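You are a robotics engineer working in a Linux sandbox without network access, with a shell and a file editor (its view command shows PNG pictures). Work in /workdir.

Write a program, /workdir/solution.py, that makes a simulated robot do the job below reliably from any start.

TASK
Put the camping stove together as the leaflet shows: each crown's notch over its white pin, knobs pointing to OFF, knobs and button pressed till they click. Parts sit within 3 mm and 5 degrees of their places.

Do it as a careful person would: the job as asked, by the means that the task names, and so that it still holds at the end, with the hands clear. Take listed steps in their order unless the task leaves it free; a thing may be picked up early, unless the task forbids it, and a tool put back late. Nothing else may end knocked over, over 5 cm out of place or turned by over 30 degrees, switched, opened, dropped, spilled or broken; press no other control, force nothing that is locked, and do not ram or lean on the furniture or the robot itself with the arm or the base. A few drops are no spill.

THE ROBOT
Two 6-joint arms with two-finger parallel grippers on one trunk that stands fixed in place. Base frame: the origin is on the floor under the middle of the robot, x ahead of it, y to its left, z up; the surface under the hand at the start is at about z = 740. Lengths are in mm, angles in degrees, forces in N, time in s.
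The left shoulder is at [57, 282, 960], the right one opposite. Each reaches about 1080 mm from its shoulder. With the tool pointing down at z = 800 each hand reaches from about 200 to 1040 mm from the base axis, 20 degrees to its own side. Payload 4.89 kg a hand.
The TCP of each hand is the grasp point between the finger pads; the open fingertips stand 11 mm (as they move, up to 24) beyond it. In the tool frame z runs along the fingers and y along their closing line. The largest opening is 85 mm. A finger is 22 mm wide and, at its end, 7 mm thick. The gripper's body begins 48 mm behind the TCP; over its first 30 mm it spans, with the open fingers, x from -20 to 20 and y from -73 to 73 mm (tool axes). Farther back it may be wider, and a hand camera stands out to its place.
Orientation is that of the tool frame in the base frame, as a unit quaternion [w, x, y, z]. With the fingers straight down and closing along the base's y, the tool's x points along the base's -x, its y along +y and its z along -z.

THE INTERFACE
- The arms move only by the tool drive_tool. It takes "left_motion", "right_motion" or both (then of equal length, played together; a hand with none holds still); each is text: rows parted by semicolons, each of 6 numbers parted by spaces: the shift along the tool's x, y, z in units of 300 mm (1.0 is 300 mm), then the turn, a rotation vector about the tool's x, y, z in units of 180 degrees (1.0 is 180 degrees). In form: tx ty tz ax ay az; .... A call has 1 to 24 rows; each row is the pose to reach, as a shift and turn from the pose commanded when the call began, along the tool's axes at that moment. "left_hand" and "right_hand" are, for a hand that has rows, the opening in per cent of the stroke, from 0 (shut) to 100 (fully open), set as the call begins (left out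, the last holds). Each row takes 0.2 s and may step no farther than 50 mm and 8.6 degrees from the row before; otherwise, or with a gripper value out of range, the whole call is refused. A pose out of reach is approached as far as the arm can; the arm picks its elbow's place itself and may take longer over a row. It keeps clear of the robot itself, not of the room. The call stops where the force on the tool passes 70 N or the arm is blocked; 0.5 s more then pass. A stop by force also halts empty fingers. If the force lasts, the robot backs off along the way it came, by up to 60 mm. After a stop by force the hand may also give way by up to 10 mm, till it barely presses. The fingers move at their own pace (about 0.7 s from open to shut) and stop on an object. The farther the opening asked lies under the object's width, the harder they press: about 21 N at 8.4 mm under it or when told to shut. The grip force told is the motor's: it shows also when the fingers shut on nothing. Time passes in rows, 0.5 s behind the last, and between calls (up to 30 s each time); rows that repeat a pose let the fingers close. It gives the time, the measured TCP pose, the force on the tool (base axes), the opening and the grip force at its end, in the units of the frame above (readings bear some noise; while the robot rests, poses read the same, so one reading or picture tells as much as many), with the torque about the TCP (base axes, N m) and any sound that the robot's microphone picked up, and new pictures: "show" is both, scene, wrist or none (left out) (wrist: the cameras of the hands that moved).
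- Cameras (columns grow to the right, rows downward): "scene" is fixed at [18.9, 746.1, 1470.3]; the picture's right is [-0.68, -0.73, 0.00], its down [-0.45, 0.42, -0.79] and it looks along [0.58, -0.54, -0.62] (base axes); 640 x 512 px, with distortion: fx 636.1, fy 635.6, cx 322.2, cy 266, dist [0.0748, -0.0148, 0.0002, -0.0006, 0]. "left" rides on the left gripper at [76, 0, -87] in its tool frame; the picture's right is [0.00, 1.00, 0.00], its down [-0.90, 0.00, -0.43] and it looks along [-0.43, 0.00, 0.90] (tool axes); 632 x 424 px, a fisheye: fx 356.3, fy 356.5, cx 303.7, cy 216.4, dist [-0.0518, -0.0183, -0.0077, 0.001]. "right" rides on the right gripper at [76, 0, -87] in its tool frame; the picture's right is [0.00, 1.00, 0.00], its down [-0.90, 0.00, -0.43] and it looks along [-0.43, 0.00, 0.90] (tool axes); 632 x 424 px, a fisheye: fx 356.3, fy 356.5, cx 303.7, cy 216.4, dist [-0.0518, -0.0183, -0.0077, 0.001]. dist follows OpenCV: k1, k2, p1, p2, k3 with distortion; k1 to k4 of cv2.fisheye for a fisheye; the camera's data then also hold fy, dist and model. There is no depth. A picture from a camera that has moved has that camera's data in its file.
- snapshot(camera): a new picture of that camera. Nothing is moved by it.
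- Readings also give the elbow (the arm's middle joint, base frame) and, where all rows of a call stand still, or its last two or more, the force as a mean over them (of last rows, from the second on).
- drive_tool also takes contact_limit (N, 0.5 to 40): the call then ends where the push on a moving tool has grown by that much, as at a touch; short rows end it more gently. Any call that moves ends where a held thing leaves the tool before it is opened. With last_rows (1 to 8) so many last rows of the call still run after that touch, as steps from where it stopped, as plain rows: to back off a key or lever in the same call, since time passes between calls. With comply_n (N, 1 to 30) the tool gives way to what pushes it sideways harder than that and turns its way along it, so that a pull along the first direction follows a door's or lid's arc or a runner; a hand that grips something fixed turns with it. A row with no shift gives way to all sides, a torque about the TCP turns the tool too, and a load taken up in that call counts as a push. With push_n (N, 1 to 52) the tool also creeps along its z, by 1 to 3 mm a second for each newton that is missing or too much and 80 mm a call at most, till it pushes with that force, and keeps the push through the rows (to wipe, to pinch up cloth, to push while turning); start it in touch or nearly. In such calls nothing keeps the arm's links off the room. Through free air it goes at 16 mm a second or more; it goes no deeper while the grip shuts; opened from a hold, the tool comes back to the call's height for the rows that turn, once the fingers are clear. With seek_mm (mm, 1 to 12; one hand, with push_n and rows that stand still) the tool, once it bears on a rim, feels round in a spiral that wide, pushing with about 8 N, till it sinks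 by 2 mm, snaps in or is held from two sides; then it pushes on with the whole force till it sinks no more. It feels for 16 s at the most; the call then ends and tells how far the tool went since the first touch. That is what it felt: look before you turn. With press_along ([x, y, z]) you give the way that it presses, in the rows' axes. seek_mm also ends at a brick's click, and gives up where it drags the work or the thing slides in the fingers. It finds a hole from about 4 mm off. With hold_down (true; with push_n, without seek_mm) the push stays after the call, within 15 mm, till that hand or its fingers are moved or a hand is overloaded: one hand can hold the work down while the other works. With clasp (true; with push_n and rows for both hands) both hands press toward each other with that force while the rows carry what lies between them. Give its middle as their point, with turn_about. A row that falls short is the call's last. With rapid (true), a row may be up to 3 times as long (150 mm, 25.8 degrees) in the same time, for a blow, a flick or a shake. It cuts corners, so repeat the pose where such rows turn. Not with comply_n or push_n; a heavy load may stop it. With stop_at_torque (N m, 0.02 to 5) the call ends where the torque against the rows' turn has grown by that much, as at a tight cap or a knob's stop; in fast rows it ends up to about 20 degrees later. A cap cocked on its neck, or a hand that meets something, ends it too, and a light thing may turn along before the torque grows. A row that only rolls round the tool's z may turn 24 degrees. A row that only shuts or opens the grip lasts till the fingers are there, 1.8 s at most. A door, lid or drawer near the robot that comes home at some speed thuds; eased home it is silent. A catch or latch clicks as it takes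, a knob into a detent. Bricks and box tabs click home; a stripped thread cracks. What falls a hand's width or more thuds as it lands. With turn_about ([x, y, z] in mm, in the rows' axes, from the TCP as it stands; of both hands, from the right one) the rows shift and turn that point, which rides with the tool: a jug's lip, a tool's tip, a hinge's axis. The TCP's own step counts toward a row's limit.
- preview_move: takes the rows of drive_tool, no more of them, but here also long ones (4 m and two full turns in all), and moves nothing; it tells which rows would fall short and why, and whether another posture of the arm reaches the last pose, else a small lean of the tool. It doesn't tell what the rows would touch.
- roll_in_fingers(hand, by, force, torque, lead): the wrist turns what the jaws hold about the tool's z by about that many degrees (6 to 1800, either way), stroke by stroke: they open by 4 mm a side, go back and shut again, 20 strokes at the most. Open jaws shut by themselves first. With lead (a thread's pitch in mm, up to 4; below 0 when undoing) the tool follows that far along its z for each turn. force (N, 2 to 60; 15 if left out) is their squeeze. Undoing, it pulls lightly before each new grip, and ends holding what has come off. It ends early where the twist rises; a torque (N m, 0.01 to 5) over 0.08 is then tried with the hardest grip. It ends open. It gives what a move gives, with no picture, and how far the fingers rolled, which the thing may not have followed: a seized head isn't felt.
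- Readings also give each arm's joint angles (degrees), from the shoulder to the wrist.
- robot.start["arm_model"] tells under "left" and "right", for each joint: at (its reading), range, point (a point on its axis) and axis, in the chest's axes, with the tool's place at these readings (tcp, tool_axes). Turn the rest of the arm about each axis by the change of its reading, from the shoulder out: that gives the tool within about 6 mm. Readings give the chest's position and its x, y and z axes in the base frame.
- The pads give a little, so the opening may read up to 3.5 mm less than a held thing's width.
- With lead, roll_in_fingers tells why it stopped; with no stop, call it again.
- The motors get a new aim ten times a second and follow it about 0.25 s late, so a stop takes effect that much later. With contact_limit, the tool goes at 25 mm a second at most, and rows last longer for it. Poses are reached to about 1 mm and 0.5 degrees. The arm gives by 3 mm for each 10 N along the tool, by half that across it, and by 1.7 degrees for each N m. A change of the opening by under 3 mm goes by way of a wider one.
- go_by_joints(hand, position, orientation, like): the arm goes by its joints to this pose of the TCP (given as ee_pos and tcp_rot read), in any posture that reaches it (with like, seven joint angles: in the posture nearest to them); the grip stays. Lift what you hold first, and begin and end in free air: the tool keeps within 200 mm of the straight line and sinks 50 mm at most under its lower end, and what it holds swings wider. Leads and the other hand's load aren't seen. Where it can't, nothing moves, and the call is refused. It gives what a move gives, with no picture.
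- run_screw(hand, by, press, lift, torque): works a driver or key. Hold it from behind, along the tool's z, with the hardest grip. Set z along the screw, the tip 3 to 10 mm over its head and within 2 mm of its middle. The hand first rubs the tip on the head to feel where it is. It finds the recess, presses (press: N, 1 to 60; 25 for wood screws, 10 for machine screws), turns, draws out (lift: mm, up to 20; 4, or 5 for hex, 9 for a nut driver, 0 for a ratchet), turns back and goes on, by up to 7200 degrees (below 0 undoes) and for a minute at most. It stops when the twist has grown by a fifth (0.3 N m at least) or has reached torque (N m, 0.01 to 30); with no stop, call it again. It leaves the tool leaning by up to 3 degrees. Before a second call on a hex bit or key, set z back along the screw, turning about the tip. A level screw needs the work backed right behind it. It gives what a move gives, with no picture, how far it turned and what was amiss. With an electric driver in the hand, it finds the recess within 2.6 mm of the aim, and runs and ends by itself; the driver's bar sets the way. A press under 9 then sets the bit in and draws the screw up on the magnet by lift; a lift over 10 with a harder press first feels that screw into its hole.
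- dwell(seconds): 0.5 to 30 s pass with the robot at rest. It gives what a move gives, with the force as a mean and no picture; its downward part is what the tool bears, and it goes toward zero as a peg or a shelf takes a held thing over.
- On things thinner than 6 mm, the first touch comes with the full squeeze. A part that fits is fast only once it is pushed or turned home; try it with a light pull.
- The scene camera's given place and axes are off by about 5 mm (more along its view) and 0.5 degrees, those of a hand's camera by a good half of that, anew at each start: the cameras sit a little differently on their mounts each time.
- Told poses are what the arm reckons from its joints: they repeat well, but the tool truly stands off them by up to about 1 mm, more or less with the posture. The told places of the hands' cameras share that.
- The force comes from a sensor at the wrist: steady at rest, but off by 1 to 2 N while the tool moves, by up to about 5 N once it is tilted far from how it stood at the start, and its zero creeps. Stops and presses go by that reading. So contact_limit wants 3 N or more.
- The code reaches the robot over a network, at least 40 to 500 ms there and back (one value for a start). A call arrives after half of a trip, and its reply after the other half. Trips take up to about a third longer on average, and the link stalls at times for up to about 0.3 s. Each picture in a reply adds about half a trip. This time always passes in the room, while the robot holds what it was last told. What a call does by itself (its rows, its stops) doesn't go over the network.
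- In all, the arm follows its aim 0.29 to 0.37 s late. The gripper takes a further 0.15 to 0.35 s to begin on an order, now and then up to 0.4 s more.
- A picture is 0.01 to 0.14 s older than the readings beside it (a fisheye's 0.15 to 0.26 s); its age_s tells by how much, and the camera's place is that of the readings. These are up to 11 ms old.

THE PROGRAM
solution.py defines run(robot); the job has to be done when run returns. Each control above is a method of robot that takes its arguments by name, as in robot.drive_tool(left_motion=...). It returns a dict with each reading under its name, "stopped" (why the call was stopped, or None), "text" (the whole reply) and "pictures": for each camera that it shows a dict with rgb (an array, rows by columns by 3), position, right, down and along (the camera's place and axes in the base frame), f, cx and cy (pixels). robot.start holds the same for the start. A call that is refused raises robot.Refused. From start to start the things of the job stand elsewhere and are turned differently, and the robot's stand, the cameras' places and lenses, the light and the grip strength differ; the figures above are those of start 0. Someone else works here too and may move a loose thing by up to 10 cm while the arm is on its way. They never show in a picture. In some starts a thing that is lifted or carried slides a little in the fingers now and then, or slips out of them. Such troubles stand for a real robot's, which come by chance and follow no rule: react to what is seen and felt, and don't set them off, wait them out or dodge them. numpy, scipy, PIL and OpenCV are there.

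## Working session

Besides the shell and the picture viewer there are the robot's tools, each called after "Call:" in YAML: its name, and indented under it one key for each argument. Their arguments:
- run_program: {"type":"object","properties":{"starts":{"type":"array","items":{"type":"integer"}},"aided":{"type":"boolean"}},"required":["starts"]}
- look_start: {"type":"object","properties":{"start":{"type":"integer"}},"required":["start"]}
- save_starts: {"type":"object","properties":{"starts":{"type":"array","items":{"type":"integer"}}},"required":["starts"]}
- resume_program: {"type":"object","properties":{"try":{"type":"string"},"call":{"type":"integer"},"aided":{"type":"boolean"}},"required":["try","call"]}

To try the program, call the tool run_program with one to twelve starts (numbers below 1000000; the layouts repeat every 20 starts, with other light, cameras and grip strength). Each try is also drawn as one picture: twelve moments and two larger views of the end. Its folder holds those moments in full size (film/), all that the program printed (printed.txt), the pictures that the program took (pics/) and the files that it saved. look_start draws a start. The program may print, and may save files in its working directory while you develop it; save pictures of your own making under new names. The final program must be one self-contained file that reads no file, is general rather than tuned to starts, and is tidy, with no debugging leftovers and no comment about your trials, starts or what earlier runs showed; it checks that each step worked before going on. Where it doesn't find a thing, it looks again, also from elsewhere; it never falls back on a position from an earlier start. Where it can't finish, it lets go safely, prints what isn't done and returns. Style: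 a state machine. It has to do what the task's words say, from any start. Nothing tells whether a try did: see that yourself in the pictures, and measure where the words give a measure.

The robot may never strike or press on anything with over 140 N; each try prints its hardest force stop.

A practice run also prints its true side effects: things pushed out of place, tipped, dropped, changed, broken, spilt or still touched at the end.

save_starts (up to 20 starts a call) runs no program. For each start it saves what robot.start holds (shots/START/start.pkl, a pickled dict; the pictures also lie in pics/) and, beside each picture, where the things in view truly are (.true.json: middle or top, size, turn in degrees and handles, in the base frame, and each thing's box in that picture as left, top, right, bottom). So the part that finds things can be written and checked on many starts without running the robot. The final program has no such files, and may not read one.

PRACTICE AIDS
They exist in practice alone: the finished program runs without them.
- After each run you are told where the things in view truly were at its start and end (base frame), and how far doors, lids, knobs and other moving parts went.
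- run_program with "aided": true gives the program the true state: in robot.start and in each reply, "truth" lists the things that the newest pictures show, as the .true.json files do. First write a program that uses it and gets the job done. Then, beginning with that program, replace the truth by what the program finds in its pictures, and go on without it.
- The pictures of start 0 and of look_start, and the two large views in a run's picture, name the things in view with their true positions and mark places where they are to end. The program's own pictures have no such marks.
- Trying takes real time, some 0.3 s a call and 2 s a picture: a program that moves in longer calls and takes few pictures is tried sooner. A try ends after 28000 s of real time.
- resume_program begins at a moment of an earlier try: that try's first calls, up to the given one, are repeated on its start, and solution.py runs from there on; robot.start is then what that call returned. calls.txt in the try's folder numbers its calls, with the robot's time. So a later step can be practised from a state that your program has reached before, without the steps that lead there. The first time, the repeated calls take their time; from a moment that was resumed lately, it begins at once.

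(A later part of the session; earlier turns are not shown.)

```bash
cd /workdir && cat dev/src/c_view.py
```

```text
# --------------------------------------------------------------------------
# Pictures and the fitting of models to them
# --------------------------------------------------------------------------

NOMINAL_MOUNT = pose_at((76, 0, -87), rotation=turn((0, -25.53, 0)) @ turn((0, 0, 90)))
DARK_LEVEL = 8.0
LENS_LIMIT = 330.0

# A tone is a log colour told as (shade, red over green, green over blue), less that of the wood.
TO_TONE = np.array([[1 / 3, 1 / 3, 1 / 3], [1, -1, 0], [0, 1, -1]], np.float32)
TONES, TONE_SPREADS = np.array([
    [(-0.20, 0.00, 0.00), (0.60, 0.300, 0.300)],    # anything else
    [(-0.05, 0.00, 0.00), (0.28, 0.022, 0.025)],    # wood
    [(-0.40, 0.48, -0.09), (0.30, 0.150, 0.040)],   # red
    [(0.28, -0.08, -0.04), (0.20, 0.025, 0.025)],   # cream
    [(-0.12, -0.07, -0.09), (0.24, 0.025, 0.030)],  # steel
    [(-0.25, 0.07, 0.23), (0.30, 0.040, 0.070)],    # brass
    [(-0.70, -0.07, -0.16), (0.20, 0.030, 0.045)],  # black
    [(-0.20, 0.34, 0.25), (0.30, 0.080, 0.100)],    # orange
    [(0.25, -0.07, -0.07), (0.22, 0.025, 0.030)],   # white
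], np.float32).transpose(1, 0, 2)
LOG_COLOURS = np.vstack([TONES, TONES[BLACK]]) @ np.linalg.inv(TO_TONE).T


@dataclass
class Camera:
    """A hand camera: its pose in the tool frame, and the tone in which it shows the table's wood."""
    mount: np.ndarray = field(default_factory=NOMINAL_MOUNT.copy)
    wood: np.ndarray = field(default_factory=lambda: np.zeros(3, np.float32))


class View:
    """A fisheye picture of a hand camera, with the tool's pose and opening at that moment."""

    def __init__(self, picture, camera, tool, opening):
        self.camera, self.tool = camera, tool
        self.hand = (hand_model(round(opening * 5) / 5), tool)
        self.focal = np.array([picture["f"], picture["fy"]])
        self.centre = np.array([picture["cx"], picture["cy"]])
        self.distortion = np.r_[np.asarray(picture["dist"])[::-1], 1.0]
        self.rgb = cv2.GaussianBlur(np.asarray(picture["rgb"], np.float32), (0, 0), 0.7)
        self.size = np.array(self.rgb.shape[1::-1])

    @property
    def eye(self):
        return self.tool @ self.camera.mount

    @cached_property
    def log(self):
        return np.log(cv2.GaussianBlur(self.rgb, (0, 0), 0.8) + DARK_LEVEL)

    @cached_property
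    def slopes(self):
        """Change of the log colour over 3 px, along columns and along rows."""
        return np.stack([cv2.Sobel(self.log, cv2.CV_32F, *order) * 3 / 8
                         for order in ((1, 0), (0, 1))], 2)

    @cached_property
    def likeness(self):
        """For each pixel and material, from 0 to 1, how well the one's tone speaks for the other."""
        tones = self.log @ TO_TONE.T - self.camera.wood
        density = np.stack([np.exp(-0.5 * (((tones - tone) / sigma) ** 2).sum(-1)) / sigma.prod()
                            for tone, sigma in zip(TONES, TONE_SPREADS)], -1) + 1e-9
        density[..., NOTHING] *= 5
        density[..., STEEL] = np.maximum(density[..., STEEL], 0.5 * density[..., WHITE])
        return density / density.max(-1, keepdims=True)

    def project(self, points):
        local = apply(inverse(self.eye), points)
        off_axis = np.hypot(local[..., 0], local[..., 1]) + 1e-9
        angle = np.minimum(np.arctan2(off_axis, local[..., 2]), 1.25)
        scale = angle * np.polyval(self.distortion, angle ** 2) / off_axis
        return self.centre + self.focal * scale[..., None] * local[..., :2]

    def rays(self, pixels):
        flat = (pixels - self.centre) / self.focal
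        radius = np.minimum(np.linalg.norm(flat, axis=-1), 0.98) + 1e-9
        angle = radius
        for _ in range(10):
            angle = radius / np.polyval(self.distortion, angle ** 2)
        return np.c_[unit(flat) * np.sin(angle)[:, None], np.cos(angle)] @ self.eye[:3, :3].T

    def holds(self, pixels, margin=4):
        return (np.all((pixels > margin) & (pixels < self.size - 1 - margin), axis=-1)
                & (np.linalg.norm(pixels - self.centre, axis=-1) < LENS_LIMIT - margin))

    def sample(self, image, pixels):
        """Values of an image at a two-dimensional array of pixels."""
        pixels = pixels.astype(np.float32)
        return cv2.remap(image, pixels[..., 0], pixels[..., 1], cv2.INTER_LINEAR,
                         borderMode=cv2.BORDER_REPLICATE)

    def lookup(self, image, pixels):
        """Values of an image at the nearest whole pixels."""
        pixels = np.clip(np.round(pixels).astype(int), 0, self.size - 1)
        return image[pixels[..., 1], pixels[..., 0]]

    def depths(self, scene):
        """An image of the distance to the hand and the scene, their borders a little widened."""
        columns, rows = (np.arange(2, size, 4) for size in self.size)
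        depth = cast([self.hand, *scene], self.eye[:3, 3], self.rays(grid(columns, rows)))[0]
        depth = np.minimum(depth, 1e4).reshape(len(columns), len(rows)).T.astype(np.float32)
        return cv2.erode(cv2.resize(depth, self.size, interpolation=cv2.INTER_NEAREST), np.ones((5, 5)))

    def motion(self, points, pivot):
        """Pixel motion of points for each of the six parts of a step about the pivot."""
        pixels = self.project(points)
        by_shift = np.stack([self.project(points + 0.1 * axis) - pixels for axis in np.eye(3)], -1)
        by_turn = np.cross((points - pivot)[:, None], by_shift) * np.radians(1)
        return np.concatenate([by_shift, by_turn], -1) * 10


class Outline:
    """The edges that a model is expected to show in a view, and what they should look like."""

    def __init__(self, view, model, pose, others):
        eye = view.eye[:3, 3]
        points, tangents = model.outline(apply(inverse(pose), eye))
        points, tangents = apply(pose, points), tangents @ pose[:3, :3].T
        pixels = view.project(points)
        normals = unit(view.project(points + 0.1 * tangents) - pixels)[:, ::-1] * (1, -1)

        offsets = np.array([-0.7, 0.7, -3.0, 3.0])[:, None, None]
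        rays = view.rays((pixels + offsets * normals).reshape(-1, 2))
        scene = [(model, pose), *others]
        depth, owner, material, face = (a.reshape(4, -1) for a in cast(scene, eye, rays))
        behind = np.linalg.norm(points - eye, axis=1) - depth[:2]
        own = (owner[:2] == 0) & (np.abs(behind) < 6)
        keep = own.any(0) & (behind.min(0) < 1) & (behind.max(0) < 6) & view.holds(pixels)
        keep &= ~((material == HAND) & (owner != 0)).any(0)

        contrast = LOG_COLOURS[material[1]] - LOG_COLOURS[material[0]]
        shade = contrast.mean(1)
        tint = contrast - shade[:, None]
        border = (np.abs(shade) > 0.5) | (np.linalg.norm(tint, axis=1) > 0.1)
        crease = (np.isin(material[0], (STEEL, BRASS)) & (material[0] == material[1])
                  & ((face[0] != face[1]) | (np.abs(behind[0] - behind[1]) > 2)))
        keep &= border | crease

        self.view, self.pose = view, pose
        self.points, self.pixels, self.normals = points[keep], pixels[keep], normals[keep]
        self.shade = (np.sign(shade) * (np.abs(shade) > 0.5))[keep]
        self.tint = (tint / np.maximum(np.linalg.norm(tint, axis=1), 0.15)[:, None])[keep]
        self.motion = view.motion(self.points, pose[:3, 3])

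    def __len__(self):
        return len(self.points)

    def response(self, change):
        """How much changes of log colour (points x samples x 3) look like the expected edges."""
        shade = change.mean(-1)
        shade = np.where(self.shade[:, None] == 0, 0.6 * np.abs(shade), self.shade[:, None] * shade)
        return shade + np.einsum("nsc,nc->ns", change, self.tint)

    def sweep(self, steps):
        """For each of many small steps of the model, how well the picture supports it."""
        pixels = self.pixels[:, None] + np.einsum("nij,sj->nsi", self.motion, steps)
        change = np.einsum("nsic,ni->nsc", self.view.lookup(self.view.slopes, pixels), self.normals)
        response = np.maximum(self.response(change), 0)
        return (response / (response + 0.12)).mean(0)

    def measure(self, reach):
        """Offset (px) and strength of the best edge across each point, within the reach."""
        offsets = np.arange(-reach - 1.5, reach + 1.6, 0.5)
        line = self.pixels[:, None] + offsets[:, None] * self.normals[:, None]
        along = self.normals[:, None, ::-1] * (1, -1)
        profile = np.mean([self.view.sample(self.view.rgb, line + k * along) for k in (-1, 0, 1)], 0)
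        profile = profile / (profile.mean(1, keepdims=True) + DARK_LEVEL)
        response = self.response(profile[:, 4:] - profile[:, :-4])
        before, here, after = response[:, :-2], response[:, 1:-1], response[:, 2:]
        offsets = offsets[3:-3]
        peaks = np.where((here >= before) & (here > after), here, 0)
        best = np.arange(len(self)), (peaks / (1 + (offsets / reach) ** 2)).argmax(1)
        curve = np.minimum(before[best] - 2 * here[best] + after[best], -1e-6)
        return offsets[best[1]] + np.clip(0.25 * (before - after)[best] / curve, -0.3, 0.3), peaks[best]


@dataclass
class Fit:
    pose: np.ndarray
    support: float = 0.0                # share of the expected edges that were found
    count: int = 0                      # edge points found
    information: np.ndarray = field(default_factory=lambda: np.zeros((6, 6)))
    colour: float = 0.0                 # agreement of the colours


def leeway(sigmas, axes=np.eye(3)):
    """Information matrix of a step whose parts along the given axes have these sigmas."""
    frame = np.kron(np.eye(2), axes)
    return frame @ np.diag(np.asarray(sigmas, float) ** -2) @ frame.T


def fit(views, model, pose, others, prior, doubt, expected=None):
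    """Refines a pose that may be off by doubt (mm) till the model's outline lies on the edges."""
    expected = pose if expected is None else expected
    result = Fit(pose)
    scale = max([view.focal[0] / np.linalg.norm(view.eye[:3, 3] - pose[:3, 3]) for view in views] + [0])
    for reach in [*np.geomspace(np.clip(doubt * scale, 2, 12), 1.5, 3), 1.5]:
        hands = [[] if model is view.hand[0] else [view.hand] for view in views]
        outlines = [Outline(v, model, result.pose, hand + others) for v, hand in zip(views, hands)]
        outlines = [outline for outline in outlines if len(outline)]
        if sum(map(len, outlines)) < 10:
            return Fit(result.pose)
        offset, strength = np.hstack([outline.measure(reach) for outline in outlines])
        jacobian = np.vstack([np.einsum("ni,nij->nj", o.normals, o.motion) for o in outlines])
        trust = np.clip((strength - 0.03) / 0.12, 0, 1)
        pull, step = prior @ step_between(result.pose, expected), np.zeros(6)
        for width in np.geomspace(reach, max(0.4, reach / 5), 6):
            weights = trust / (1 + ((offset - jacobian @ step) / width) ** 2) ** 2
            information = jacobian.T @ (weights[:, None] * jacobian)
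            step = np.linalg.solve(information + prior, jacobian.T @ (weights * offset) + pull)
        found = (strength > 0.05) & (np.abs(offset - jacobian @ step) < 1.0)
        result = Fit(nudged(result.pose, step), found.mean(), int(found.sum()), information)
    return result
```

```bash
cd /workdir && cat dev/src/d_search.py dev/src/e_parts.py
```

```text
# --------------------------------------------------------------------------
# Searching the pictures
# --------------------------------------------------------------------------

TABLE_Z = 740.0
TABLE_POSE = pose_at(TABLE_Z * UP)
WORK_AREA = ((220.0, -620.0), (1160.0, 900.0))
MOUNT_SIGMAS = np.array([3.0, 3.0, 3.0, 0.35, 0.35, 0.35])
ARM_SLACK = np.diag([0.5, 0.5, 0.5, 0.1, 0.1, 0.1]) ** 2
PAD_SLACK = np.diag([0.6, 0.6, 0.6, 1.0, 1.0, 1.0]) ** 2


@dataclass(frozen=True)
class Patch:
    """A level patch on or beside a thing where a material should show, or should not."""
    material: int
    height: float
    covers: Callable
    shows: bool = True


@dataclass
class Match:
    score: float
    pose: np.ndarray


def ring(inner, outer):
    return lambda x, y: (np.hypot(x, y) >= inner) & (np.hypot(x, y) <= outer)


def strip(front, back, right, left):
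    return lambda x, y: (x >= front) & (x <= back) & (y >= right) & (y <= left)


STOVE_PATTERN = (
    Patch(CREAM, 0, strip(-114, -52, -168, 168)), Patch(RED, 0, strip(-48, 122, -186, 186)),
    Patch(RED, 0, strip(-120, -48, 172, 186)), Patch(RED, 0, strip(-120, -48, -186, -172)),
    Patch(RED, 0, strip(-48, -10, -186, 186)))
LEAFLET_PATTERN = (
    Patch(RED, 44, strip(18, 38, -180, 200)), Patch(WHITE, 88, strip(48, 64, -206, 206)),
    Patch(WOOD, 0, strip(0, 100, 185, 208), False), Patch(WOOD, 0, strip(0, 100, 212, 235)),
    Patch(WOOD, 0, strip(0, 100, -208, -185), False), Patch(WOOD, 0, strip(0, 100, -235, -212)))


def balance_colours(camera, views):
    """Takes the commonest tone on the table for that of its wood."""
    points = np.c_[grid(np.arange(300, 1000, 5), np.arange(-350, 600, 5)), np.full(140 * 190, TABLE_Z)]
    tones = []
    for view in views:
        pixels = view.project(points)
        clear = view.holds(pixels, 20) & (view.lookup(view.depths([]), pixels) > 300)
        tones.append(view.lookup(view.log, pixels[clear]) @ TO_TONE.T)
    tones = np.vstack(tones)
    bins = np.linspace(-0.3, 0.5, 161)
    counts = cv2.GaussianBlur(np.histogram2d(tones[:, 1], tones[:, 2], bins)[0], (0, 0), 3)
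    commonest = bins[list(np.unravel_index(counts.argmax(), counts.shape))]
    camera.wood = np.median(tones[np.linalg.norm(tones[:, 1:] - commonest, axis=1) < 0.04], axis=0)


class Mosaic:
    """Views laid over each other on level planes, as seen from above."""

    def __init__(self, views, area, pitch, screens):
        self.views, self.pitch = views, pitch
        axes = [np.arange(low, high, pitch) for low, high in zip(*area)]
        self.cells, self.shape = grid(*axes), tuple(map(len, axes))
        self.depths = [view.depths(screens) for view in views]

    def sights(self, height):
        """For each view, the cells' likeness to the materials and the weight of that sight."""
        points = np.c_[self.cells, np.full(len(self.cells), height)]
        for view, depths in zip(self.views, self.depths):
            pixels, offsets = view.project(points), view.eye[:3, 3] - points
            distance = np.linalg.norm(offsets, axis=1)
            seen = view.holds(pixels, 8) & (view.lookup(depths, pixels) > distance - 12)
            weight = seen * (np.maximum(offsets[:, 2], 0) / distance) ** 4 * (400 / distance) ** 2
            yield view.lookup(view.likeness, pixels), weight.astype(np.float32)[:, None]

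    def layer(self, height):
        """The cells' mean likeness to the materials, and whether they were seen."""
        total, weights = 0, 1e-9
        for likeness, weight in self.sights(height):
            total, weights = total + likeness * weight, weights + weight
        seen = (weights > 0.003).astype(np.float32)
        return (seen * total / weights).reshape(*self.shape, -1), seen.reshape(self.shape)

    def matches(self, pattern, level, radius, yaws=(0,), least=0.3, count=1):
        """The best separate places of a pattern on a level."""
        offsets = self.pitch * np.arange(-int(radius / self.pitch), int(radius / self.pitch) + 1)
        layers = {height: self.layer(level + height) for height in {patch.height for patch in pattern}}
        scores = np.ones((len(yaws), *self.shape), np.float32)
        for (index, yaw), patch in itertools.product(enumerate(yaws), pattern):
            x, y = (grid(offsets, offsets) @ turn(yaw * UP)[:2, :2]).T
            kernel = patch.covers(x, y).reshape(len(offsets), -1).astype(np.float32)
            likeness, seen = layers[patch.height]
            total, share = (cv2.filter2D(image, -1, kernel / kernel.sum(), borderType=cv2.BORDER_CONSTANT)
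                            for image in (likeness[..., patch.material], seen))
            mean = (total + 0.003) / (share + 0.03)
            scores[index] *= mean if patch.shows else 1 - mean
        best, best_yaw = scores.max(0).ravel(), np.asarray(yaws)[scores.argmax(0).ravel()]
        found = []
        while len(found) < count and best.max() >= least:
            cell = best.argmax()
            found.append(Match(best[cell], pose_at((*self.cells[cell], level), best_yaw[cell])))
            best[np.linalg.norm(self.cells - self.cells[cell], axis=1) < radius] = -1
        return found


def around(pose, reach):
    return pose[:2, 3] - reach, pose[:2, 3] + reach


def best_views(views, pose, screens, count=3):
    """The views that show a place largest, most from above and least hidden."""
    points = apply(pose, grid((-15, 0, 15), (-15, 0, 15), (12,)))
    worth = []
    for view in views:
        offsets = points - view.eye[:3, 3]
        distance = np.linalg.norm(offsets, axis=1)
        depth = cast([view.hand, *screens], view.eye[:3, 3], unit(offsets))[0]
        seen = view.holds(view.project(points), 15) & (depth > distance - 12)
        worth.append(seen.mean() ** 2 * np.mean(offsets[:, 2] ** 2 / distance ** 4))
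    return [views[i] for i in np.argsort(worth)[::-1][:count] if worth[i] > 0.2 * max(worth)]


def agreement(views, model, poses, others):
    """For each pose, how well the colours in the views agree with the model's (0 to 1)."""
    totals, counts = np.zeros(len(poses)), np.zeros(len(poses))
    main = model.shapes[0].material
    for view in views:
        outline = view.project(np.vstack([apply(pose, model.skin) for pose in poses]))
        low, high = outline.min(0) - 2, outline.max(0) + 2
        pitch = max(1, int(np.sqrt(np.prod(high - low) / 2500)))
        pixels = grid(*[np.arange(int(a), b, pitch) for a, b in zip(low, high)])
        pixels = pixels[view.holds(pixels)]
        eye, rays, likeness = view.eye[:3, 3], view.rays(pixels), view.lookup(view.likeness, pixels)
        depth, _, behind, _ = cast([view.hand, *others], eye, rays)
        telling = (behind != HAND) & (behind != main)
        for index, pose in enumerate(poses):
            own_depth, _, material, _ = cast([(model, pose)], eye, rays)
            shown = own_depth < depth
            agrees = np.where(shown & (material == main), likeness[:, main], 1 - likeness[:, main])
            totals[index] += agrees[shown | telling].sum()
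            counts[index] += (shown | telling).sum()
    return totals / np.maximum(counts, 1)


def find_stove(views, area):
    """The stove's pose, or None."""
    level = TABLE_Z + STOVE_HEIGHT
    for rough in Mosaic(views, area, 6.0, []).matches(STOVE_PATTERN, level, 235, np.arange(0, 360, 6), 0.15):
        finer = Mosaic(views, around(rough.pose, 260), 2.5, [])
        for match in finer.matches(STOVE_PATTERN, level, 235, yaw_of(rough.pose) + spread(5, 1), 0.15):
            views = best_views(views, match.pose, [], 5)
            found = fit(views, STOVE, match.pose, [], leeway((10, 10, 2, 0.1, 0.1, 2)), 5.0)
            return found.pose if found.support > 0.3 else None
    return None


def find_leaflet(views, stove):
    """The leaflet's pose, or None."""
    mosaic = Mosaic(views, WORK_AREA, 5.0, [(STOVE, stove)])
    for match in mosaic.matches(LEAFLET_PATTERN, TABLE_Z, 265, spread(45, 3), 0.02, 3):
        if gap_between(match.pose @ pose_at(LEAFLET.middle), stove) > 200:
            scene = [(STOVE, stove), (TABLE, TABLE_POSE)]
            return fit(views, LEAFLET, match.pose, scene, leeway((8, 8, 0.5, 0.1, 0.1, 2)), 8.0).pose
    return None


def examine(views, kind, pose, others):
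    """Fits a part that stands about at this pose, turned in any way."""
    views = best_views(views, pose, others)
    found = fit(views, kind.model, pose, others, leeway((8, 8, 1, 0.2, 0.2, 0.01)), 4.0)
    if kind.period and found.count:
        poses = [found.pose @ pose_at(yaw=yaw) for yaw in np.arange(0, kind.period, kind.period / 45)]
        pose = poses[agreement(views, kind.model, poses, others).argmax()]
        found = fit(views, kind.model, pose, others, leeway((4, 4, 1, 0.2, 0.2, 8)), 2.0)
    found.colour = agreement(views, kind.model, [found.pose], others)[0] if found.count else 0.0
    return found


def calibrate(views, stove):
    """Finds how the cameras sit on their hands, from views of the stove and of their own pads.

    Sets the cameras' mounts and returns the stove's pose.
    """
    cameras = list({id(view.camera): view.camera for view in views}.values())
    level = pose_at((*stove[:2, 3], TABLE_Z + STOVE_HEIGHT), yaw_of(stove))
    for doubt in (8.0, 3.0, 1.5):
        sightings = []
        for view in views:
            on_stove = fit([view], STOVE, stove, [], leeway((doubt, doubt, doubt, 0.5, 0.5, 0.5)), doubt)
            on_pads = fit([view], *view.hand, [(TABLE, TABLE_POSE)],
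                          leeway((doubt, doubt, doubt, 0.2, 0.2, 0.2)), doubt / 2)
            for seen, known, slack in ((on_stove, None, ARM_SLACK), (on_pads, view.tool, PAD_SLACK)):
                if seen.support > 0.45 and seen.count > 30:
                    weight = np.linalg.inv(np.linalg.inv(seen.information + 1e-6 * np.eye(6)) + slack)
                    root = np.linalg.cholesky((weight + weight.T) / 2 + 1e-9 * np.eye(6)).T
                    sightings.append((view, inverse(view.eye) @ seen.pose, known, root))

        def misfits(steps):
            stove_step, *mount_steps = steps.reshape(-1, 6)
            mounts = {id(c): nudged(NOMINAL_MOUNT, step) for c, step in zip(cameras, mount_steps)}
            rows = [stove_step / (20, 20, 3, 0.1, 0.1, 3), *(mount_steps / MOUNT_SIGMAS)]
            for view, in_camera, known, root in sightings:
                place = nudged(level, stove_step) if known is None else known
                rows.append(root @ step_between(place, view.tool @ mounts[id(view.camera)] @ in_camera))
            return np.concatenate(rows)

        solution = least_squares(misfits, np.zeros(6 + 6 * len(cameras)), loss="soft_l1", f_scale=2)
        stove_step, *mount_steps = solution.x.reshape(-1, 6)
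        stove = nudged(level, stove_step)
        for camera, step in zip(cameras, mount_steps):
            camera.mount = nudged(NOMINAL_MOUNT, step)
    return stove


# --------------------------------------------------------------------------
# The parts, and how to hold them
# --------------------------------------------------------------------------

PITCHES = (0, 10, -10, 18, -18, 26, -26)
ALL_ROUND = tuple(range(0, 360, 15))


@dataclass(frozen=True, eq=False)
class Grip:
    tool: np.ndarray        # the tool's pose in the part's frame
    width: float            # the opening that holds the part
    opening: float          # the opening to come down with
    pitch: float
    cost: float


def grips(yaws, tips, width, opening, offset=(0, 0), cost=0.0):
    """Grips at these yaws with the fingertips this high, each also pitched about the closing line."""
    found = []
    for yaw, pitch in itertools.product(yaws, PITCHES):
        height = tips + 8 * np.sin(np.radians(abs(pitch)))
        at_tips = pose_at(yaw=yaw) @ tool_pose((*offset, height), lean=(0, -pitch))
        tool = at_tips @ pose_at(-fingertip(width) * UP)
        found.append(Grip(tool, width, opening, pitch, cost + abs(pitch) / 12))
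    return tuple(found)


@dataclass(frozen=True, eq=False)
class Kind:
    name: str
    model: Model
    radius: float
    period: float           # turn after which it looks the same; 0 for a round part
    seat: float             # height of its foot over the stove's top when in place
    pattern: tuple
    grips: tuple
    clicks: bool = False


def disc_pattern(material, radius, height):
    return (Patch(material, height, ring(0, radius - 2)),
            Patch(material, height, ring(radius + 4, radius + 9), False))


def ring_pattern(material, inner, outer, height):
    return (Patch(material, height, ring(inner, outer)),
            Patch(material, height, ring(inner - 18, inner - 8), False),
            Patch(material, height, ring(outer + 7, outer + 13), False))


def crown_kind(name, radius):
    clear_of_notch = np.arange(-60, 61, 15)
    width, opening = 2 * radius, 2 * radius + 20
    return Kind(name, crown_model(radius), radius, 360, 5, disc_pattern(BRASS, radius, 16),
                grips(clear_of_notch, 10, width, opening)
                + grips(clear_of_notch + 180, 10, width, opening, cost=0.3))


def cover_kind(name, radius):
    return Kind(name, cover_model(radius), radius, 0, 20, disc_pattern(BLACK, radius, 10),
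                grips(ALL_ROUND, 5.5, 2 * radius, 2 * radius + 20))


PRONGS = np.arange(45, 360, 90)
DRIP_DISH = Kind("drip dish", DISH, 55, 0, 0, ring_pattern(STEEL, 37, 52, 8),
                 grips(ALL_ROUND, 6.5, 4.8, 24, (0, 53.5)) + grips(ALL_ROUND, 6.5, 4.8, 24, (0, -53.5)))
LARGE_CROWN, SMALL_CROWN = crown_kind("large crown", 28.5), crown_kind("small crown", 22.5)
LARGE_COVER, SMALL_COVER = cover_kind("large cover", 29), cover_kind("small cover", 23)
PAN_SUPPORT = Kind("pan support", support_model(), 67, 90, 0, ring_pattern(BLACK, 58, 63.5, 5),
                   grips(PRONGS, 38, 4.8, 24, (-38, 0)) + grips(PRONGS, 38, 4.8, 24, (38, 0), cost=0.3))
STOVE_KNOB = Kind("knob", KNOB, 16.5, 360, 2, disc_pattern(BLACK, 16.5, 11),
                  grips((0, 180), 14, 12, 28) + grips(ALL_ROUND, 3.5, 33, 50, cost=2.5), clicks=True)
IGNITER = Kind("igniter button", BUTTON, 10.5, 0, 2, disc_pattern(ORANGE, 10.5, 11),
               grips(ALL_ROUND, 6, 21, 39), clicks=True)

# The leaflet's steps: what goes where on the stove.
LEFT_BURNER, RIGHT_BURNER = (BURNER_X, SIDE_Y), (BURNER_X, -SIDE_Y)
LEAFLET_STEPS = (
    ("left drip dish", DRIP_DISH, LEFT_BURNER), ("right drip dish", DRIP_DISH, RIGHT_BURNER),
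    ("large crown", LARGE_CROWN, LEFT_BURNER), ("small crown", SMALL_CROWN, RIGHT_BURNER),
    ("large cover", LARGE_COVER, LEFT_BURNER), ("small cover", SMALL_COVER, RIGHT_BURNER),
    ("left pan support", PAN_SUPPORT, LEFT_BURNER), ("right pan support", PAN_SUPPORT, RIGHT_BURNER),
    ("left knob", STOVE_KNOB, (STEM_X, SIDE_Y)), ("right knob", STOVE_KNOB, (STEM_X, -SIDE_Y)),
    ("igniter button", IGNITER, (STEM_X, 0)))


@dataclass(eq=False)
class Part:
    """A part with its place on the stove, and what is known of it."""
    name: str
    kind: Kind
    place: tuple
    pose: np.ndarray = None
    done: bool = False
    tries: int = 0

    def seat(self, stove):
        return stove @ pose_at((*self.place, self.kind.seat))
```

```bash
cd /workdir && cat dev/src/f_arm.py dev/src/g_plan.py dev/z_survey.py dev/lib.py
```

```text
# --------------------------------------------------------------------------
# The arms
# --------------------------------------------------------------------------

STROKE = 85.0
ROW_SHIFT, ROW_TURN, ROWS_PER_CALL = 45.0, 8.0, 24
UPPER_ARM, FOREARM, WRIST_OFFSET, WRIST_LINK, TOOL_LENGTH = 425.0, 392.2, 134.0, 100.0, 242.0
ROLL_LIMIT = 165.0


@dataclass
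class Posture:
    heading: float          # of the arm's plane
    roll: float             # of the hand against that plane
    spare: float            # how much farther the arm could stretch
    joints: np.ndarray      # the bends of the arm, from the hand to the elbow

    def within(self, spare=4.0):
        return self.spare > spare and abs(self.roll) < ROLL_LIMIT


class Arm:
    """One arm with its gripper and camera."""

    def __init__(self, robot, side):
        self.robot, self.side = robot, side
        self.outward = 1 if side == "left" else -1
        self.shoulder = np.add(robot.start["arm_model"][side]["point"][0], robot.start["chest position"])
        self.camera = Camera()
        self.read(robot.start)

    def read(self, reply):
        self.tool = pose_at(reply[f"{self.side}_ee_pos"], rotation=Rotation.from_quat(
            np.roll(reply[f"{self.side}_tcp_rot"], -1)).as_matrix())
        self.opening = reply[f"{self.side}_opening"]
        self.force = np.array(reply.get(f"{self.side}_mean force") or reply[f"{self.side}_ft_force"])
        self.stopped = reply["stopped"]
        self.clicked = "snap" in reply["text"] or "click" in reply["text"]
        picture = (reply.get("pictures") or {}).get(self.side)
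        if picture is not None:
            self.view = View(picture, self.camera, self.tool, self.opening)

    def posture(self, tool):
        """Inverse kinematics, as far as reach and clearance need it."""
        wrist = tool[:3, 3] - TOOL_LENGTH * tool[:3, 2]
        x, y, _ = wrist - self.shoulder
        heading = np.arctan2(y, x) + self.outward * np.arcsin(min(WRIST_OFFSET / np.hypot(x, y), 1))
        ahead = np.array([np.cos(heading), np.sin(heading), 0])
        across = np.array([-ahead[1], ahead[0], 0])
        link = unit(np.cross(tool[:3, 2], across))
        bend = wrist - WRIST_LINK * link
        forearm_end = bend + self.outward * WRIST_OFFSET * across
        forward, height = (forearm_end - self.shoulder) @ ahead, forearm_end[2] - self.shoulder[2]
        stretch = np.hypot(forward, height)
        rise = np.arctan2(height, forward) + np.arccos(np.clip(
            (UPPER_ARM ** 2 + stretch ** 2 - FOREARM ** 2) / (2 * UPPER_ARM * stretch), -1, 1))
        elbow = self.shoulder + UPPER_ARM * (np.cos(rise) * ahead + np.sin(rise) * UP)
        return Posture(np.degrees(heading),
                       np.degrees(np.arctan2(-link @ tool[:3, 1], -link @ tool[:3, 0])),
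                       UPPER_ARM + FOREARM - stretch if forward > 60 else -np.inf,
                       np.array([tool[:3, 3] - 150 * tool[:3, 2], wrist, bend, forearm_end, elbow]))

    def line(self, start, goal, shift=ROW_SHIFT, least=1):
        """Poses along a straight move; the hand turns the way round that its last joint allows."""
        ends = []
        for tool in (start, goal):
            heading, (yaw, lean) = self.posture(tool).heading, yaw_and_lean(tool)
            ends.append(np.r_[tool[:3, 3], heading + wrapped(yaw - heading), lean])
        change = ends[1] - ends[0]
        count = max(np.linalg.norm(change[:3]) / shift, np.linalg.norm(change[3:]) / ROW_TURN, least)
        return [tool_pose(row[:3], row[3], row[4:])
                for row in np.linspace(*ends, int(np.ceil(count)) + 1)[1:]]

    def path(self, start, goals, shift=ROW_SHIFT):
        return [tool for leg in zip([start, *goals], goals) for tool in self.line(*leg, shift)]

    def motion(self, poses):
        """The drive_tool argument that takes the hand through these poses."""
        local = [inverse(self.tool) @ tool for tool in poses]
        rows = [np.r_[tool[:3, 3] / 300, turn_vector(tool[:3, :3]) / 180] for tool in local]
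        return {f"{self.side}_motion": ";".join(" ".join(f"{v:.6f}" for v in row) for row in rows)}

    def move(self, *goals, shift=ROW_SHIFT, opening=None, rest=0, look=False, **options):
        """Moves through the goals and rests for some rows. Tells whether nothing stopped it."""
        poses = self.path(self.tool, goals, shift) or [self.tool]
        poses += poses[-1:] * max(rest, 2 * look)
        if opening is not None:
            options[f"{self.side}_hand"] = float(np.clip(100 * opening / STROKE, 0, 100))
        while poses:
            rows, poses = poses[:ROWS_PER_CALL], poses[ROWS_PER_CALL:]
            show = {"show": "wrist"} if look and not poses else {}
            self.read(self.robot.drive_tool(**self.motion(rows), **options, **show))
            if self.stopped:
                return False
        return True


# --------------------------------------------------------------------------
# The table, and planning on it
# --------------------------------------------------------------------------

CARRY_Z = 950.0
APPROACH = 60.0             # height over a grip or a goal from which the hand comes straight down
LINK_RADIUS = 55.0
RELEASE_GAP = 14.0


class World:
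    """What stands on the table."""

    def __init__(self):
        self.stove = self.leaflet = self.room = None
        self.parts = [Part(*step) for step in LEAFLET_STEPS]

    def fixtures(self):
        return [(model, pose) for model, pose in ((STOVE, self.stove), (LEAFLET, self.leaflet))
                if pose is not None]

    def solids(self, *without):
        return self.fixtures() + [(part.kind.model, part.pose) for part in self.parts
                                  if part.pose is not None and part not in without]

    def scene(self, *without):
        return self.solids(*without) + [(TABLE, TABLE_POSE)]

    def move_stove(self, pose):
        for part in self.parts:
            if part.done:
                part.pose = pose @ inverse(self.stove) @ part.pose
        self.stove = pose

    def map_room(self, views):
        """Notes how far each place is from whatever is neither bare table nor a known thing."""
        mosaic = Mosaic(views, WORK_AREA, 5.0, [])
        free = np.any([(likeness[:, WOOD] > 0.3) & (weight[:, 0] > 0.003)
                       for likeness, weight in mosaic.sights(TABLE_Z)], axis=0)
        cells = np.c_[mosaic.cells, np.full(len(free), TABLE_Z)]
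        for model, pose in self.solids():
            free |= np.all(np.abs(apply(inverse(pose), cells) - model.middle)[:, :2]
                           < (model.high - model.middle)[:2] + 15, axis=1)
        free = cv2.morphologyEx(free.reshape(mosaic.shape).astype(np.uint8), cv2.MORPH_CLOSE, np.ones((3, 3)))
        self.room = mosaic.pitch * cv2.distanceTransform(np.pad(free[1:-1, 1:-1], 1), cv2.DIST_L2, 5)

    def room_at(self, points):
        cells = np.clip(np.round((points[:, :2] - WORK_AREA[0]) / 5), 0, np.array(self.room.shape) - 1)
        return self.room[tuple(cells.astype(int).T)]

    def clearance(self, arm, tool, opening, solids, load=None):
        """How near the hand, its load (model, pose in the tool frame) and the arm come to the solids."""
        moving = [(hand_model(opening), tool)] + ([(load[0], tool @ load[1])] if load else [])
        joints = arm.posture(tool).joints
        links = np.vstack([np.linspace(a, b, 6) for a, b in zip(joints, joints[1:])])
        nearest = 40.0
        for model, pose in solids:
            if model is LEAFLET:
                nearest = min(nearest, model.distance(apply(inverse(pose), links)).min() - LINK_RADIUS)
            for thing, place in moving:
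                apart = np.linalg.norm(apply(pose, model.middle) - apply(place, thing.middle))
                if apart < model.extent + thing.extent + nearest:
                    nearest = min(nearest, separation((model, pose), (thing, place), nearest))
        return nearest

    def effort(self, arm, tool, opening, solids):
        """The cost of bringing a hand straight down to a pose; infinite where it can't be done."""
        low, high = arm.posture(tool), arm.posture(raised(tool, APPROACH))
        if not (low.within(8) and high.within(6)):
            return np.inf
        clearance = self.clearance(arm, tool, opening, solids)
        skin = apply(tool, hand_model(opening).skin)
        room = self.room_at(skin[skin[:, 2] < TABLE_Z + 200]).min(initial=30)
        return np.inf if clearance < 3 else (
            3 * max(0, 1 - clearance / 25) ** 2 + 0.8 * (1 - room / 30) + (abs(low.roll) / 170) ** 2
            + max(0, 1 - high.spare / 30) + max(0, low.spare - 590) / 25)

    def free_spots(self, arms, part):
        """Places on the table where both hands can easily handle a part, the best first."""
        points = np.c_[grid(np.arange(300, 900, 20), np.arange(-300, 400, 20)), np.full(30 * 35, TABLE_Z)]
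        room = self.room_at(points) + 20
        for model, pose in self.solids(part):
            room = np.minimum(room, model.distance(apply(inverse(pose), points))
                              + (0 if model in (STOVE, LEAFLET) else 20))
        room -= part.kind.radius
        stretch = np.max([np.linalg.norm(points[:, :2] - arm.shoulder[:2], axis=1) for arm in arms], axis=0)
        worth = np.minimum(room, 90) - np.maximum(stretch - 780, 0) - 0.02 * np.linalg.norm(
            points - part.seat(self.stove)[:3, 3], axis=1)
        spots = []
        for index in np.argsort(-worth):
            if room[index] > 30 and all(np.linalg.norm(points[index] - spot) > 70 for spot in spots):
                spots.append(points[index])
        return spots[:4]

    def beside(self, part):
        """The solids that are in the way when a part is handled at its place on the stove."""
        stack = [other for other in self.parts if other.place == part.place and (other.done or other is part)]
        return [solid for solid in self.solids(*stack) if solid[0] is not STOVE]


@dataclass
class Plan:
    arm: "Arm"
    grip: Grip
    goal: np.ndarray        # for the part: in the stove's frame if seating, else in the base frame
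    seating: bool
    cost: float


def turns_of(kind):
    return np.arange(0, 360, kind.period or 15)


def plan_transfer(world, arms, part, seating, shunned=()):
    """The cheapest way to take a part to its seat, or else to a free spot; None if there is none."""
    on_seat = gap_between(part.pose, part.seat(world.stove)) < 15
    at_start = world.beside(part) if on_seat else world.solids(part)
    if seating:
        goals = [part.seat(world.stove) @ pose_at(yaw=yaw) for yaw in turns_of(part.kind)]
        at_goal = world.beside(part)
    else:
        goals = [pose_at(spot, yaw) for spot in world.free_spots(arms, part) for yaw in range(0, 360, 45)]
        at_goal = world.solids(part)

    best, picks = None, []
    for arm, grip in itertools.product(arms, part.kind.grips):
        if (arm, grip) not in shunned and not (seating and abs(grip.pitch) > 20):
            picks.append((grip.cost, len(picks), False, arm, grip))
    heapq.heapify(picks)
    while picks and (best is None or picks[0][0] < best.cost - 0.15):
        cost, index, checked, arm, grip = heapq.heappop(picks)
        start = part.pose @ grip.tool
        if not checked:
            cost += world.effort(arm, start, grip.opening, at_start)
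            if np.isfinite(cost):
                heapq.heappush(picks, (cost, index, True, arm, grip))
            continue
        for goal in goals:
            end = goal @ grip.tool
            total = cost + abs(arm.posture(end).roll - arm.posture(start).roll) / 400
            total += gap_between(start, end) / 2000
            if best is None or total < best.cost:
                total += world.effort(arm, end, grip.width + RELEASE_GAP, at_goal)
            if total < (best.cost if best else np.inf):
                best = Plan(arm, grip, inverse(world.stove) @ goal if seating else goal, seating, total)
    return best


def plan_part(world, arms, part, shunned=()):
    """Straight to the seat where that goes well, else by way of a free spot."""
    direct = plan_transfer(world, arms, part, True, shunned)
    if direct is not None and direct.cost < 5:
        return direct
    relay = plan_transfer(world, arms, part, False, shunned)
    return relay if direct is None or (relay is not None and relay.cost + 2 < direct.cost) else direct


def within_reach(arm, tool):
    """The pose, drawn towards the shoulder as far as the arm needs."""
    inward = unit((arm.shoulder - tool[:3, 3]) * (1, 1, 0))
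    for pull in range(0, 400, 5):
        if arm.posture(shifted(tool, pull * inward)).spare > 10:
            return shifted(tool, pull * inward)
    return tool


def plan_route(world, arm, goal, opening, load=None, without=()):
    """Waypoints to a pose over the things on the table, drawn back from the leaflet as needed."""
    solids = world.solids(*without)
    height = max(CARRY_Z, min(arm.tool[2, 3], goal[2, 3]))
    overhead = [within_reach(arm, raised(tool, max(0, height - tool[2, 3]))) for tool in (arm.tool, goal)]
    routes = [[goal]] if gap_between(arm.tool, goal) < 130 else []
    routes.append([*overhead, goal])
    for back in (80, 160, 240, 320):
        drawn = [shifted(tool, (-np.clip(tool[0, 3] - 400, 0, back), 0, 0)) for tool in overhead]
        routes.append([overhead[0], *drawn, overhead[1], goal])

    wanted = min([25] + [world.clearance(arm, tool, opening, solids, load) - 2 for tool in (arm.tool, goal)])
    best, least_risk = None, np.inf
    for route in routes:
        risk = 0.0
        for tool in arm.path(arm.tool, route, 30):
            risk += max(0, wanted - world.clearance(arm, tool, opening, solids, load))
            risk += 0 if arm.posture(tool).spare > 0 else 5
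        if risk < least_risk:
            best, least_risk = route, risk
        if risk == 0:
            break
    return best


import pickle
LOG=[]
def keep(rep,side,name):
    p=dict(rep['pictures'][side]); p.update(name=name,side=side,tcp=np.array(rep[side+'_ee_pos']),quat=np.array(rep[side+'_tcp_rot']),opening=rep[side+'_opening'],joints=rep[side+'_joint angles'],truth=rep.get('truth'))
    LOG.append(p)
def run(robot):
    L,R=Arm(robot,'left'),Arm(robot,'right')
    for a in (L,R): keep(robot.start,a.side,'start')
    for k,(x,yl,yr) in enumerate([(420,520,-30),(720,520,-30),(720,200,-350),(420,200,-350)]):
        g=[tool_pose((x,yl,1080)),tool_pose((x,yr,1080))]
        n=max(len(a.line(a.tool,t)) for a,t in zip((L,R),g))
        args={}
        for a,t in zip((L,R),g):
            ps=a.line(a.tool,t,least=n); args.update(a.motion(ps+ps[-1:]*3))
        rep=robot.drive_tool(**args,show='wrist')
        for a,t in zip((L,R),g):
            a.read(rep); keep(rep,a.side,'survey')
            p=a.posture(a.tool)
    pickle.dump(LOG,open('shots.pkl','wb'))
import glob,pickle,json,sys,time
for _f in sorted(glob.glob('/workdir/dev/src/[a-y]_*.py')):
    exec(compile(open(_f).read(),_f,'exec'),globals())
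np.set_printoptions(precision=2,suppress=True,linewidth=200)
def qpose(p,q): return pose_at(p,rotation=Rotation.from_quat([q[1],q[2],q[3],q[0]]).as_matrix())
def tile(ims,cols,out,maxw=1900):
    h=max(i.shape[0] for i in ims);w=max(i.shape[1] for i in ims)
    ims=[cv2.copyMakeBorder(np.ascontiguousarray(i),0,h-i.shape[0],0,w-i.shape[1],0) for i in ims]
    while len(ims)%cols: ims.append(ims[0]*0)
    m=np.vstack([np.hstack(ims[i:i+cols]) for i in range(0,len(ims),cols)])
    if m.shape[1]>maxw: m=cv2.resize(m,None,fx=maxw/m.shape[1],fy=maxw/m.shape[1],interpolation=cv2.INTER_AREA)
    cv2.imwrite(out,m)
def draw(view,items,sc=2,crop=None,text='',size=None):
    """items: (model,pose,others)"""
    im=cv2.resize(np.clip(view.rgb[...,::-1]*(150/np.percentile(view.rgb,80)),0,255).astype(np.uint8),None,fx=sc,fy=sc,interpolation=cv2.INTER_CUBIC)
    px=[]
    for model,pose,others in items:
        o=Outline(view,model,pose,([] if model is view.hand[0] else [view.hand])+others)
        if not len(o): continue
        off,st=o.measure(1.5); px.append(o.pixels)
        for u,a,b in zip((o.pixels+.5)*sc-.5,off,st):
            cv2.circle(im,tuple(np.round(u).astype(int)),1,(0,255,0) if b>.05 and abs(a)<1 else (255,0,255),-1)
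    if crop is not None and px:
        p=px[0]; lo=np.maximum(p.min(0)-crop,0).astype(int)*sc; hi=(p.max(0)+crop).astype(int)*sc
        im=im[lo[1]:hi[1],lo[0]:hi[0]]
    im=np.ascontiguousarray(im[::-1,::-1])
    if size: k=size/max(im.shape[:2]); im=cv2.resize(im,None,fx=k,fy=k,interpolation=cv2.INTER_AREA)
    cv2.putText(im,text,(3,13),0,.45,(0,255,255),1)
    return im
def rundir(start):
    return sorted(glob.glob(f'/workdir/runs/*_start{start}'))[-1]
def load(start,d=None):
    S=pickle.load(open((d or rundir(start))+'/shots.pkl','rb'))
    cams={'left':Camera(),'right':Camera()}
    V=[]
    for p in S:
        v=View(p,cams[p['side']],qpose(p['tcp'],p['quat']),p['opening']); v.p=p; V.append(v)
    return V,cams
def sdir(start): return f'/workdir/runs/{"007" if start<30 else "008"}_start{start}'
def truths(V):
    seen={}
    for v in V:
        for t in v.p['truth'] or []: seen[(t['name'],round(t['centre'][0]/30),round(t['centre'][1]/30))]=t
    out=[]
    for t in seen.values():
        if not any(o['name']==t['name'] and np.linalg.norm(np.subtract(o['centre'],t['centre']))<5 for o in out): out.append(t)
    return out
def raw(v): return np.ascontiguousarray(v.p['rgb'][::-1,::-1,::-1])
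NAMES={'drip dish':'drip dish','pan support':'pan support','large burner crown':'large crown','small burner crown':'small crown','large burner cover':'large cover','small burner cover':'small cover','stove knob':'knob','igniter button':'igniter button'}
def true_pose(t):
    if t['name']=='camping stove': return pose_at((*t['centre'][:2],802),t['yaw']+90)@pose_at((-10,0,0))
    if t['name']=='stove leaflet': return pose_at((*t['centre'][:2],740),t['yaw']+90)@pose_at((-96.5,0,0))
    return pose_at((*t['centre'][:2],t['foot_top_z'][0]),t['yaw']+90)
def err(P,Q,period=360):
    d=step_between(Q,P); return '(%.1f %.1f %.1f y%.0f)'%(*d[:3],wrapped(yaw_of(P)-yaw_of(Q),period) if period else 0)
```

```bash
cd /workdir && cat dev/t4.py; echo ------; cat dev/t4r.py; echo -----; cat dev/t5.py; echo ------; cat dev/t9.py; ls runs; ls runs/006_start3; head -c 2500 runs/006_start3/calls.txt
```

```text
from lib import *
for s in map(int,sys.argv[1:]):
    V,c=load(s,sdir(s)); t0=time.time(); T=truths(V)
    for k in c: balance_colours(c[k],[v for v in V if v.p['side']==k])
    st=find_stove(V,WORK_AREA); t1=time.time()
    tp=lambda n:[true_pose(t) for t in T if NAMES.get(t['name'],t['name'])==n]
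    L=find_leaflets(V,st); t2=time.time()
    print(s,'stove',err(st,tp('camping stove')[0]),'leaf',['%.2f'%m.score+err(m.pose,tp('stove leaflet')[0]) for m in L])
    scr=[(STOVE,st),(LEAFLET,min((m.pose for m in L),key=lambda p:gap_between(p,st)))]
    M=Mosaic(V,WORK_AREA,2.5,scr); out=[]
    for k in KINDS:
        got=0
        for m in M.matches(k.pattern,740,k.radius+10,count=5):
            f=examine(V,k,m.pose,scr+[(TABLE,pose_at((0,0,740)))])
            q=min(tp(k.name),key=lambda p:gap_between(p,f.pose)); ok=gap_between(q,f.pose)<8; got+=ok
            out.append((s,k.name,ok,m.score,f.support,f.colour,f.count,gap_between(q,f.pose),wrapped(yaw_of(q)-yaw_of(f.pose),k.period) if k.period else 0,f.pose[0,3],f.pose[1,3]))
        if got<len(tp(k.name)): print('MISSED',k.name)
    pickle.dump(out,open(f'/tmp/t4_{s}.pkl','wb'))
print('times',t1-t0,t2-t1,time.time()-t2)
------
from lib import *
R=[r for f in sorted(glob.glob('/tmp/t4_*.pkl')) for r in pickle.load(open(f,'rb'))]
for k in KINDS:
    a=np.array([r[3:9] for r in R if r[1]==k.name and r[2]])
    print(k.name,len(a),'true min',a[:,:4].min(0),'med',np.median(a[:,:4],0),'gap max %.1f'%a[:,4].max(),'yaw',np.sort(np.abs(a[:,5]))[-4:])
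    b=sorted([r for r in R if r[1]==k.name and not r[2]],key=lambda r:-r[4]*r[5])[:3]
    for r in b: print('     false',r[0],np.array(r[3:7]),np.round(r[9:]))
-----
# pad geometry: calibrate on the stove alone, held at its true pose, then fit free pad dimensions
from lib import *
import lib
out=[]
for s in map(int,sys.argv[1:]):
    V,c=load(s,sdir(s)); T=truths(V)
    for k in c: balance_colours(c[k],[v for v in V if v.p['side']==k])
    st=find_stove(V,WORK_AREA); tp=lambda n:[true_pose(t) for t in T if NAMES.get(t['name'],t['name'])==n]
    m=Mosaic(V, WORK_AREA, 5.0, [(STOVE, st)]).matches(LEAFLET_PATTERN, TABLE_Z, 265, spread(45, 3), 0.0,2)
    lib.PAD_SLACK=np.eye(6)*1e4
    st=calibrate(V,st)
    print(s,'leaf',['%.2f'%a.score+err(a.pose,tp('stove leaflet')[0]) for a in m],'stove',err(st,tp('camping stove')[0]),*[step_between(NOMINAL_MOUNT,c[k].mount) for k in c])
    out.append((s,{k:c[k].mount for k in c},st,tp('camping stove')[0]))
pickle.dump(out,open(f'/tmp/t5_{s}.pkl','wb'))
------
from lib import *
class Fake:
    def __init__(s,i): s.start=pickle.load(open(f'/workdir/shots/{i%20}/start.pkl','rb'))
for s in map(int,sys.argv[1:]):
    V,c=load(s,sdir(s)); T=truths(V)
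    for k in c: balance_colours(c[k],[v for v in V if v.p['side']==k])
    tp=lambda n:[true_pose(t) for t in T if NAMES.get(t['name'],t['name'])==n]
    W=World(); W.stove=tp('camping stove')[0]; lf=find_leaflet(V,W.stove); W.leaflet=tp('stove leaflet')[0]
    arms=[Arm(Fake(s),k) for k in('left','right')]
    for k in {p.kind for p in W.parts}:
        ps=[p for p in W.parts if p.kind is k]
        for p,q in zip(ps,min(itertools.permutations(tp(k.name)),key=lambda qs:sum(gap_between(q,p.seat(W.stove))**2 for p,q in zip(ps,qs)))): p.pose=q
    W.map_room(V); out=[]; t=time.time()
    for p in W.parts:
        o=''
        for _ in range(3):
            pl=plan_part(W,arms,p)
            if pl is None: o+='NONE'; break
            a=pl.arm; st=p.pose@pl.grip.tool; goal=W.stove@pl.goal if pl.seating else pl.goal
            cl=W.clearance(a,st,pl.grip.opening,W.solids(p))
            a.tool=raised(st,APPROACH); r=plan_route(W,a,raised(goal@pl.grip.tool,APPROACH),pl.grip.width,(p.kind.model,inverse(pl.grip.tool)),[p])
            rc=min(W.clearance(a,x,pl.grip.width,W.solids(p),(p.kind.model,inverse(pl.grip.tool))) for x in a.path(a.tool,r,20))
            o+='%s%.1f%s%s%s%s'%(a.side[0],pl.cost,'p%d'%pl.grip.pitch if pl.grip.pitch else '','c%d'%cl if cl<14 else '','r%d'%rc if rc<14 else '','B' if p.kind is STOVE_KNOB and pl.grip.width>20 else '')
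            p.pose=goal
            if pl.seating: p.done=True; break
            o+='>'
        out.append(o)
    print(s,err(lf,W.leaflet),' '.join(out),'%.0fs'%(time.time()-t),flush=True)
002_start1
003_start3
004_start3
005_start3
006_start3
007_start20
007_start21
007_start22
007_start23
007_start24
007_start25
007_start26
007_start27
007_start28
007_start29
008_start30
008_start31
008_start32
008_start33
008_start34
008_start35
008_start36
008_start37
008_start38
008_start39
calls.txt
film
film.png
pics
printed.txt
shots.pkl
solution.py
1 1.8 s drive_tool
2 4.7 s drive_tool
3 6.2 s drive_tool
4 7.4 s drive_tool
5 8.6 s drive_tool
6 10.2 s drive_tool
7 12.5 s drive_tool
8 13.8 s drive_tool
9 15.2 s drive_tool
10 17.0 s drive_tool
11 18.3 s drive_tool
12 21.1 s drive_tool
13 22.3 s drive_tool
14 23.6 s drive_tool
15 25.1 s drive_tool
16 28.6 s drive_tool
17 29.9 s drive_tool
18 32.1 s drive_tool
19 33.5 s drive_tool
20 34.8 s drive_tool
21 36.1 s drive_tool
22 38.0 s drive_tool
23 39.5 s drive_tool
24 40.7 s drive_tool
25 41.9 s drive_tool
26 43.5 s drive_tool
27 46.0 s drive_tool
28 47.2 s drive_tool
29 48.6 s drive_tool
30 50.5 s drive_tool
31 51.7 s drive_tool
32 53.9 s drive_tool
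33 54.9 s drive_tool
34 56.2 s drive_tool
35 57.8 s drive_tool
36 61.3 s drive_tool
37 62.5 s drive_tool
38 64.9 s drive_tool
39 66.4 s drive_tool
40 67.6 s drive_tool
41 69.0 s drive_tool
42 71.7 s drive_tool
43 74.3 s drive_tool
44 75.8 s drive_tool
45 77.1 s drive_tool
46 78.2 s drive_tool
47 79.9 s drive_tool
48 82.3 s drive_tool
49 83.6 s drive_tool
50 85.0 s drive_tool
51 86.8 s drive_tool
52 88.1 s drive_tool
53 90.9 s drive_tool
54 92.1 s drive_tool
55 93.4 s drive_tool
56 94.9 s drive_tool
57 98.4 s drive_tool
58 99.7 s drive_tool
59 102.0 s drive_tool
60 103.5 s drive_tool
61 104.8 s drive_tool
62 106.1 s drive_tool
63 108.6 s drive_tool
64 110.0 s drive_tool
65 111.3 s drive_tool
66 112.5 s drive_tool
67 114.3 s drive_tool
68 116.8 s drive_tool
69 118.0 s drive_tool
70 119.6 s drive_tool
71 121.5 s drive_tool
72 122.7 s drive_tool
73 127.5 s drive_tool
74 128.6 s drive_tool
75 129.8 s drive_tool
76 131.4 s drive_tool
77 134.1 s drive_tool
78 135.3 s drive_tool
79 137.7 s drive_tool
80 139.2 s drive_tool
81 140.4 s drive_tool
82 141.6 s drive_tool
83 144.7 s drive_tool
84 147.2 s drive_tool
85 148.7 s drive_tool
86 149.9 s drive_tool
87 151.1 s drive_tool
88 153.0 s drive_tool
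89 155.6 s drive_tool
90 156.9 s drive_tool
91 158.5 s drive_tool
92 160.3 s drive_tool
93 161.6 s drive_tool
94 164.3 s drive_tool
95 165.4 s drive_tool
96 166.7 s drive_tool
97 168.2 s drive_tool
98 171.9 s drive_tool
99 173.1 s drive_tool
100 175.5 s drive_tool
101 176.9 s drive_tool
102 178.2 s drive_tool
103 179.4 s drive_tool
104 182.6 s drive_tool
105 183.9 s drive_tool
106 185.2 s drive_tool
107 186.3 s drive_tool
108 188.2 s drive_tool
109 190.4 s drive_tool
110 191.7 s drive_tool
111 193.3 s drive_tool
112 194.9 s drive_tool
113 196.2 s drive_tool
114 198.9 s drive_tool
115 199.9 s drive_tool
116 201.2 s drive_tool
117
```

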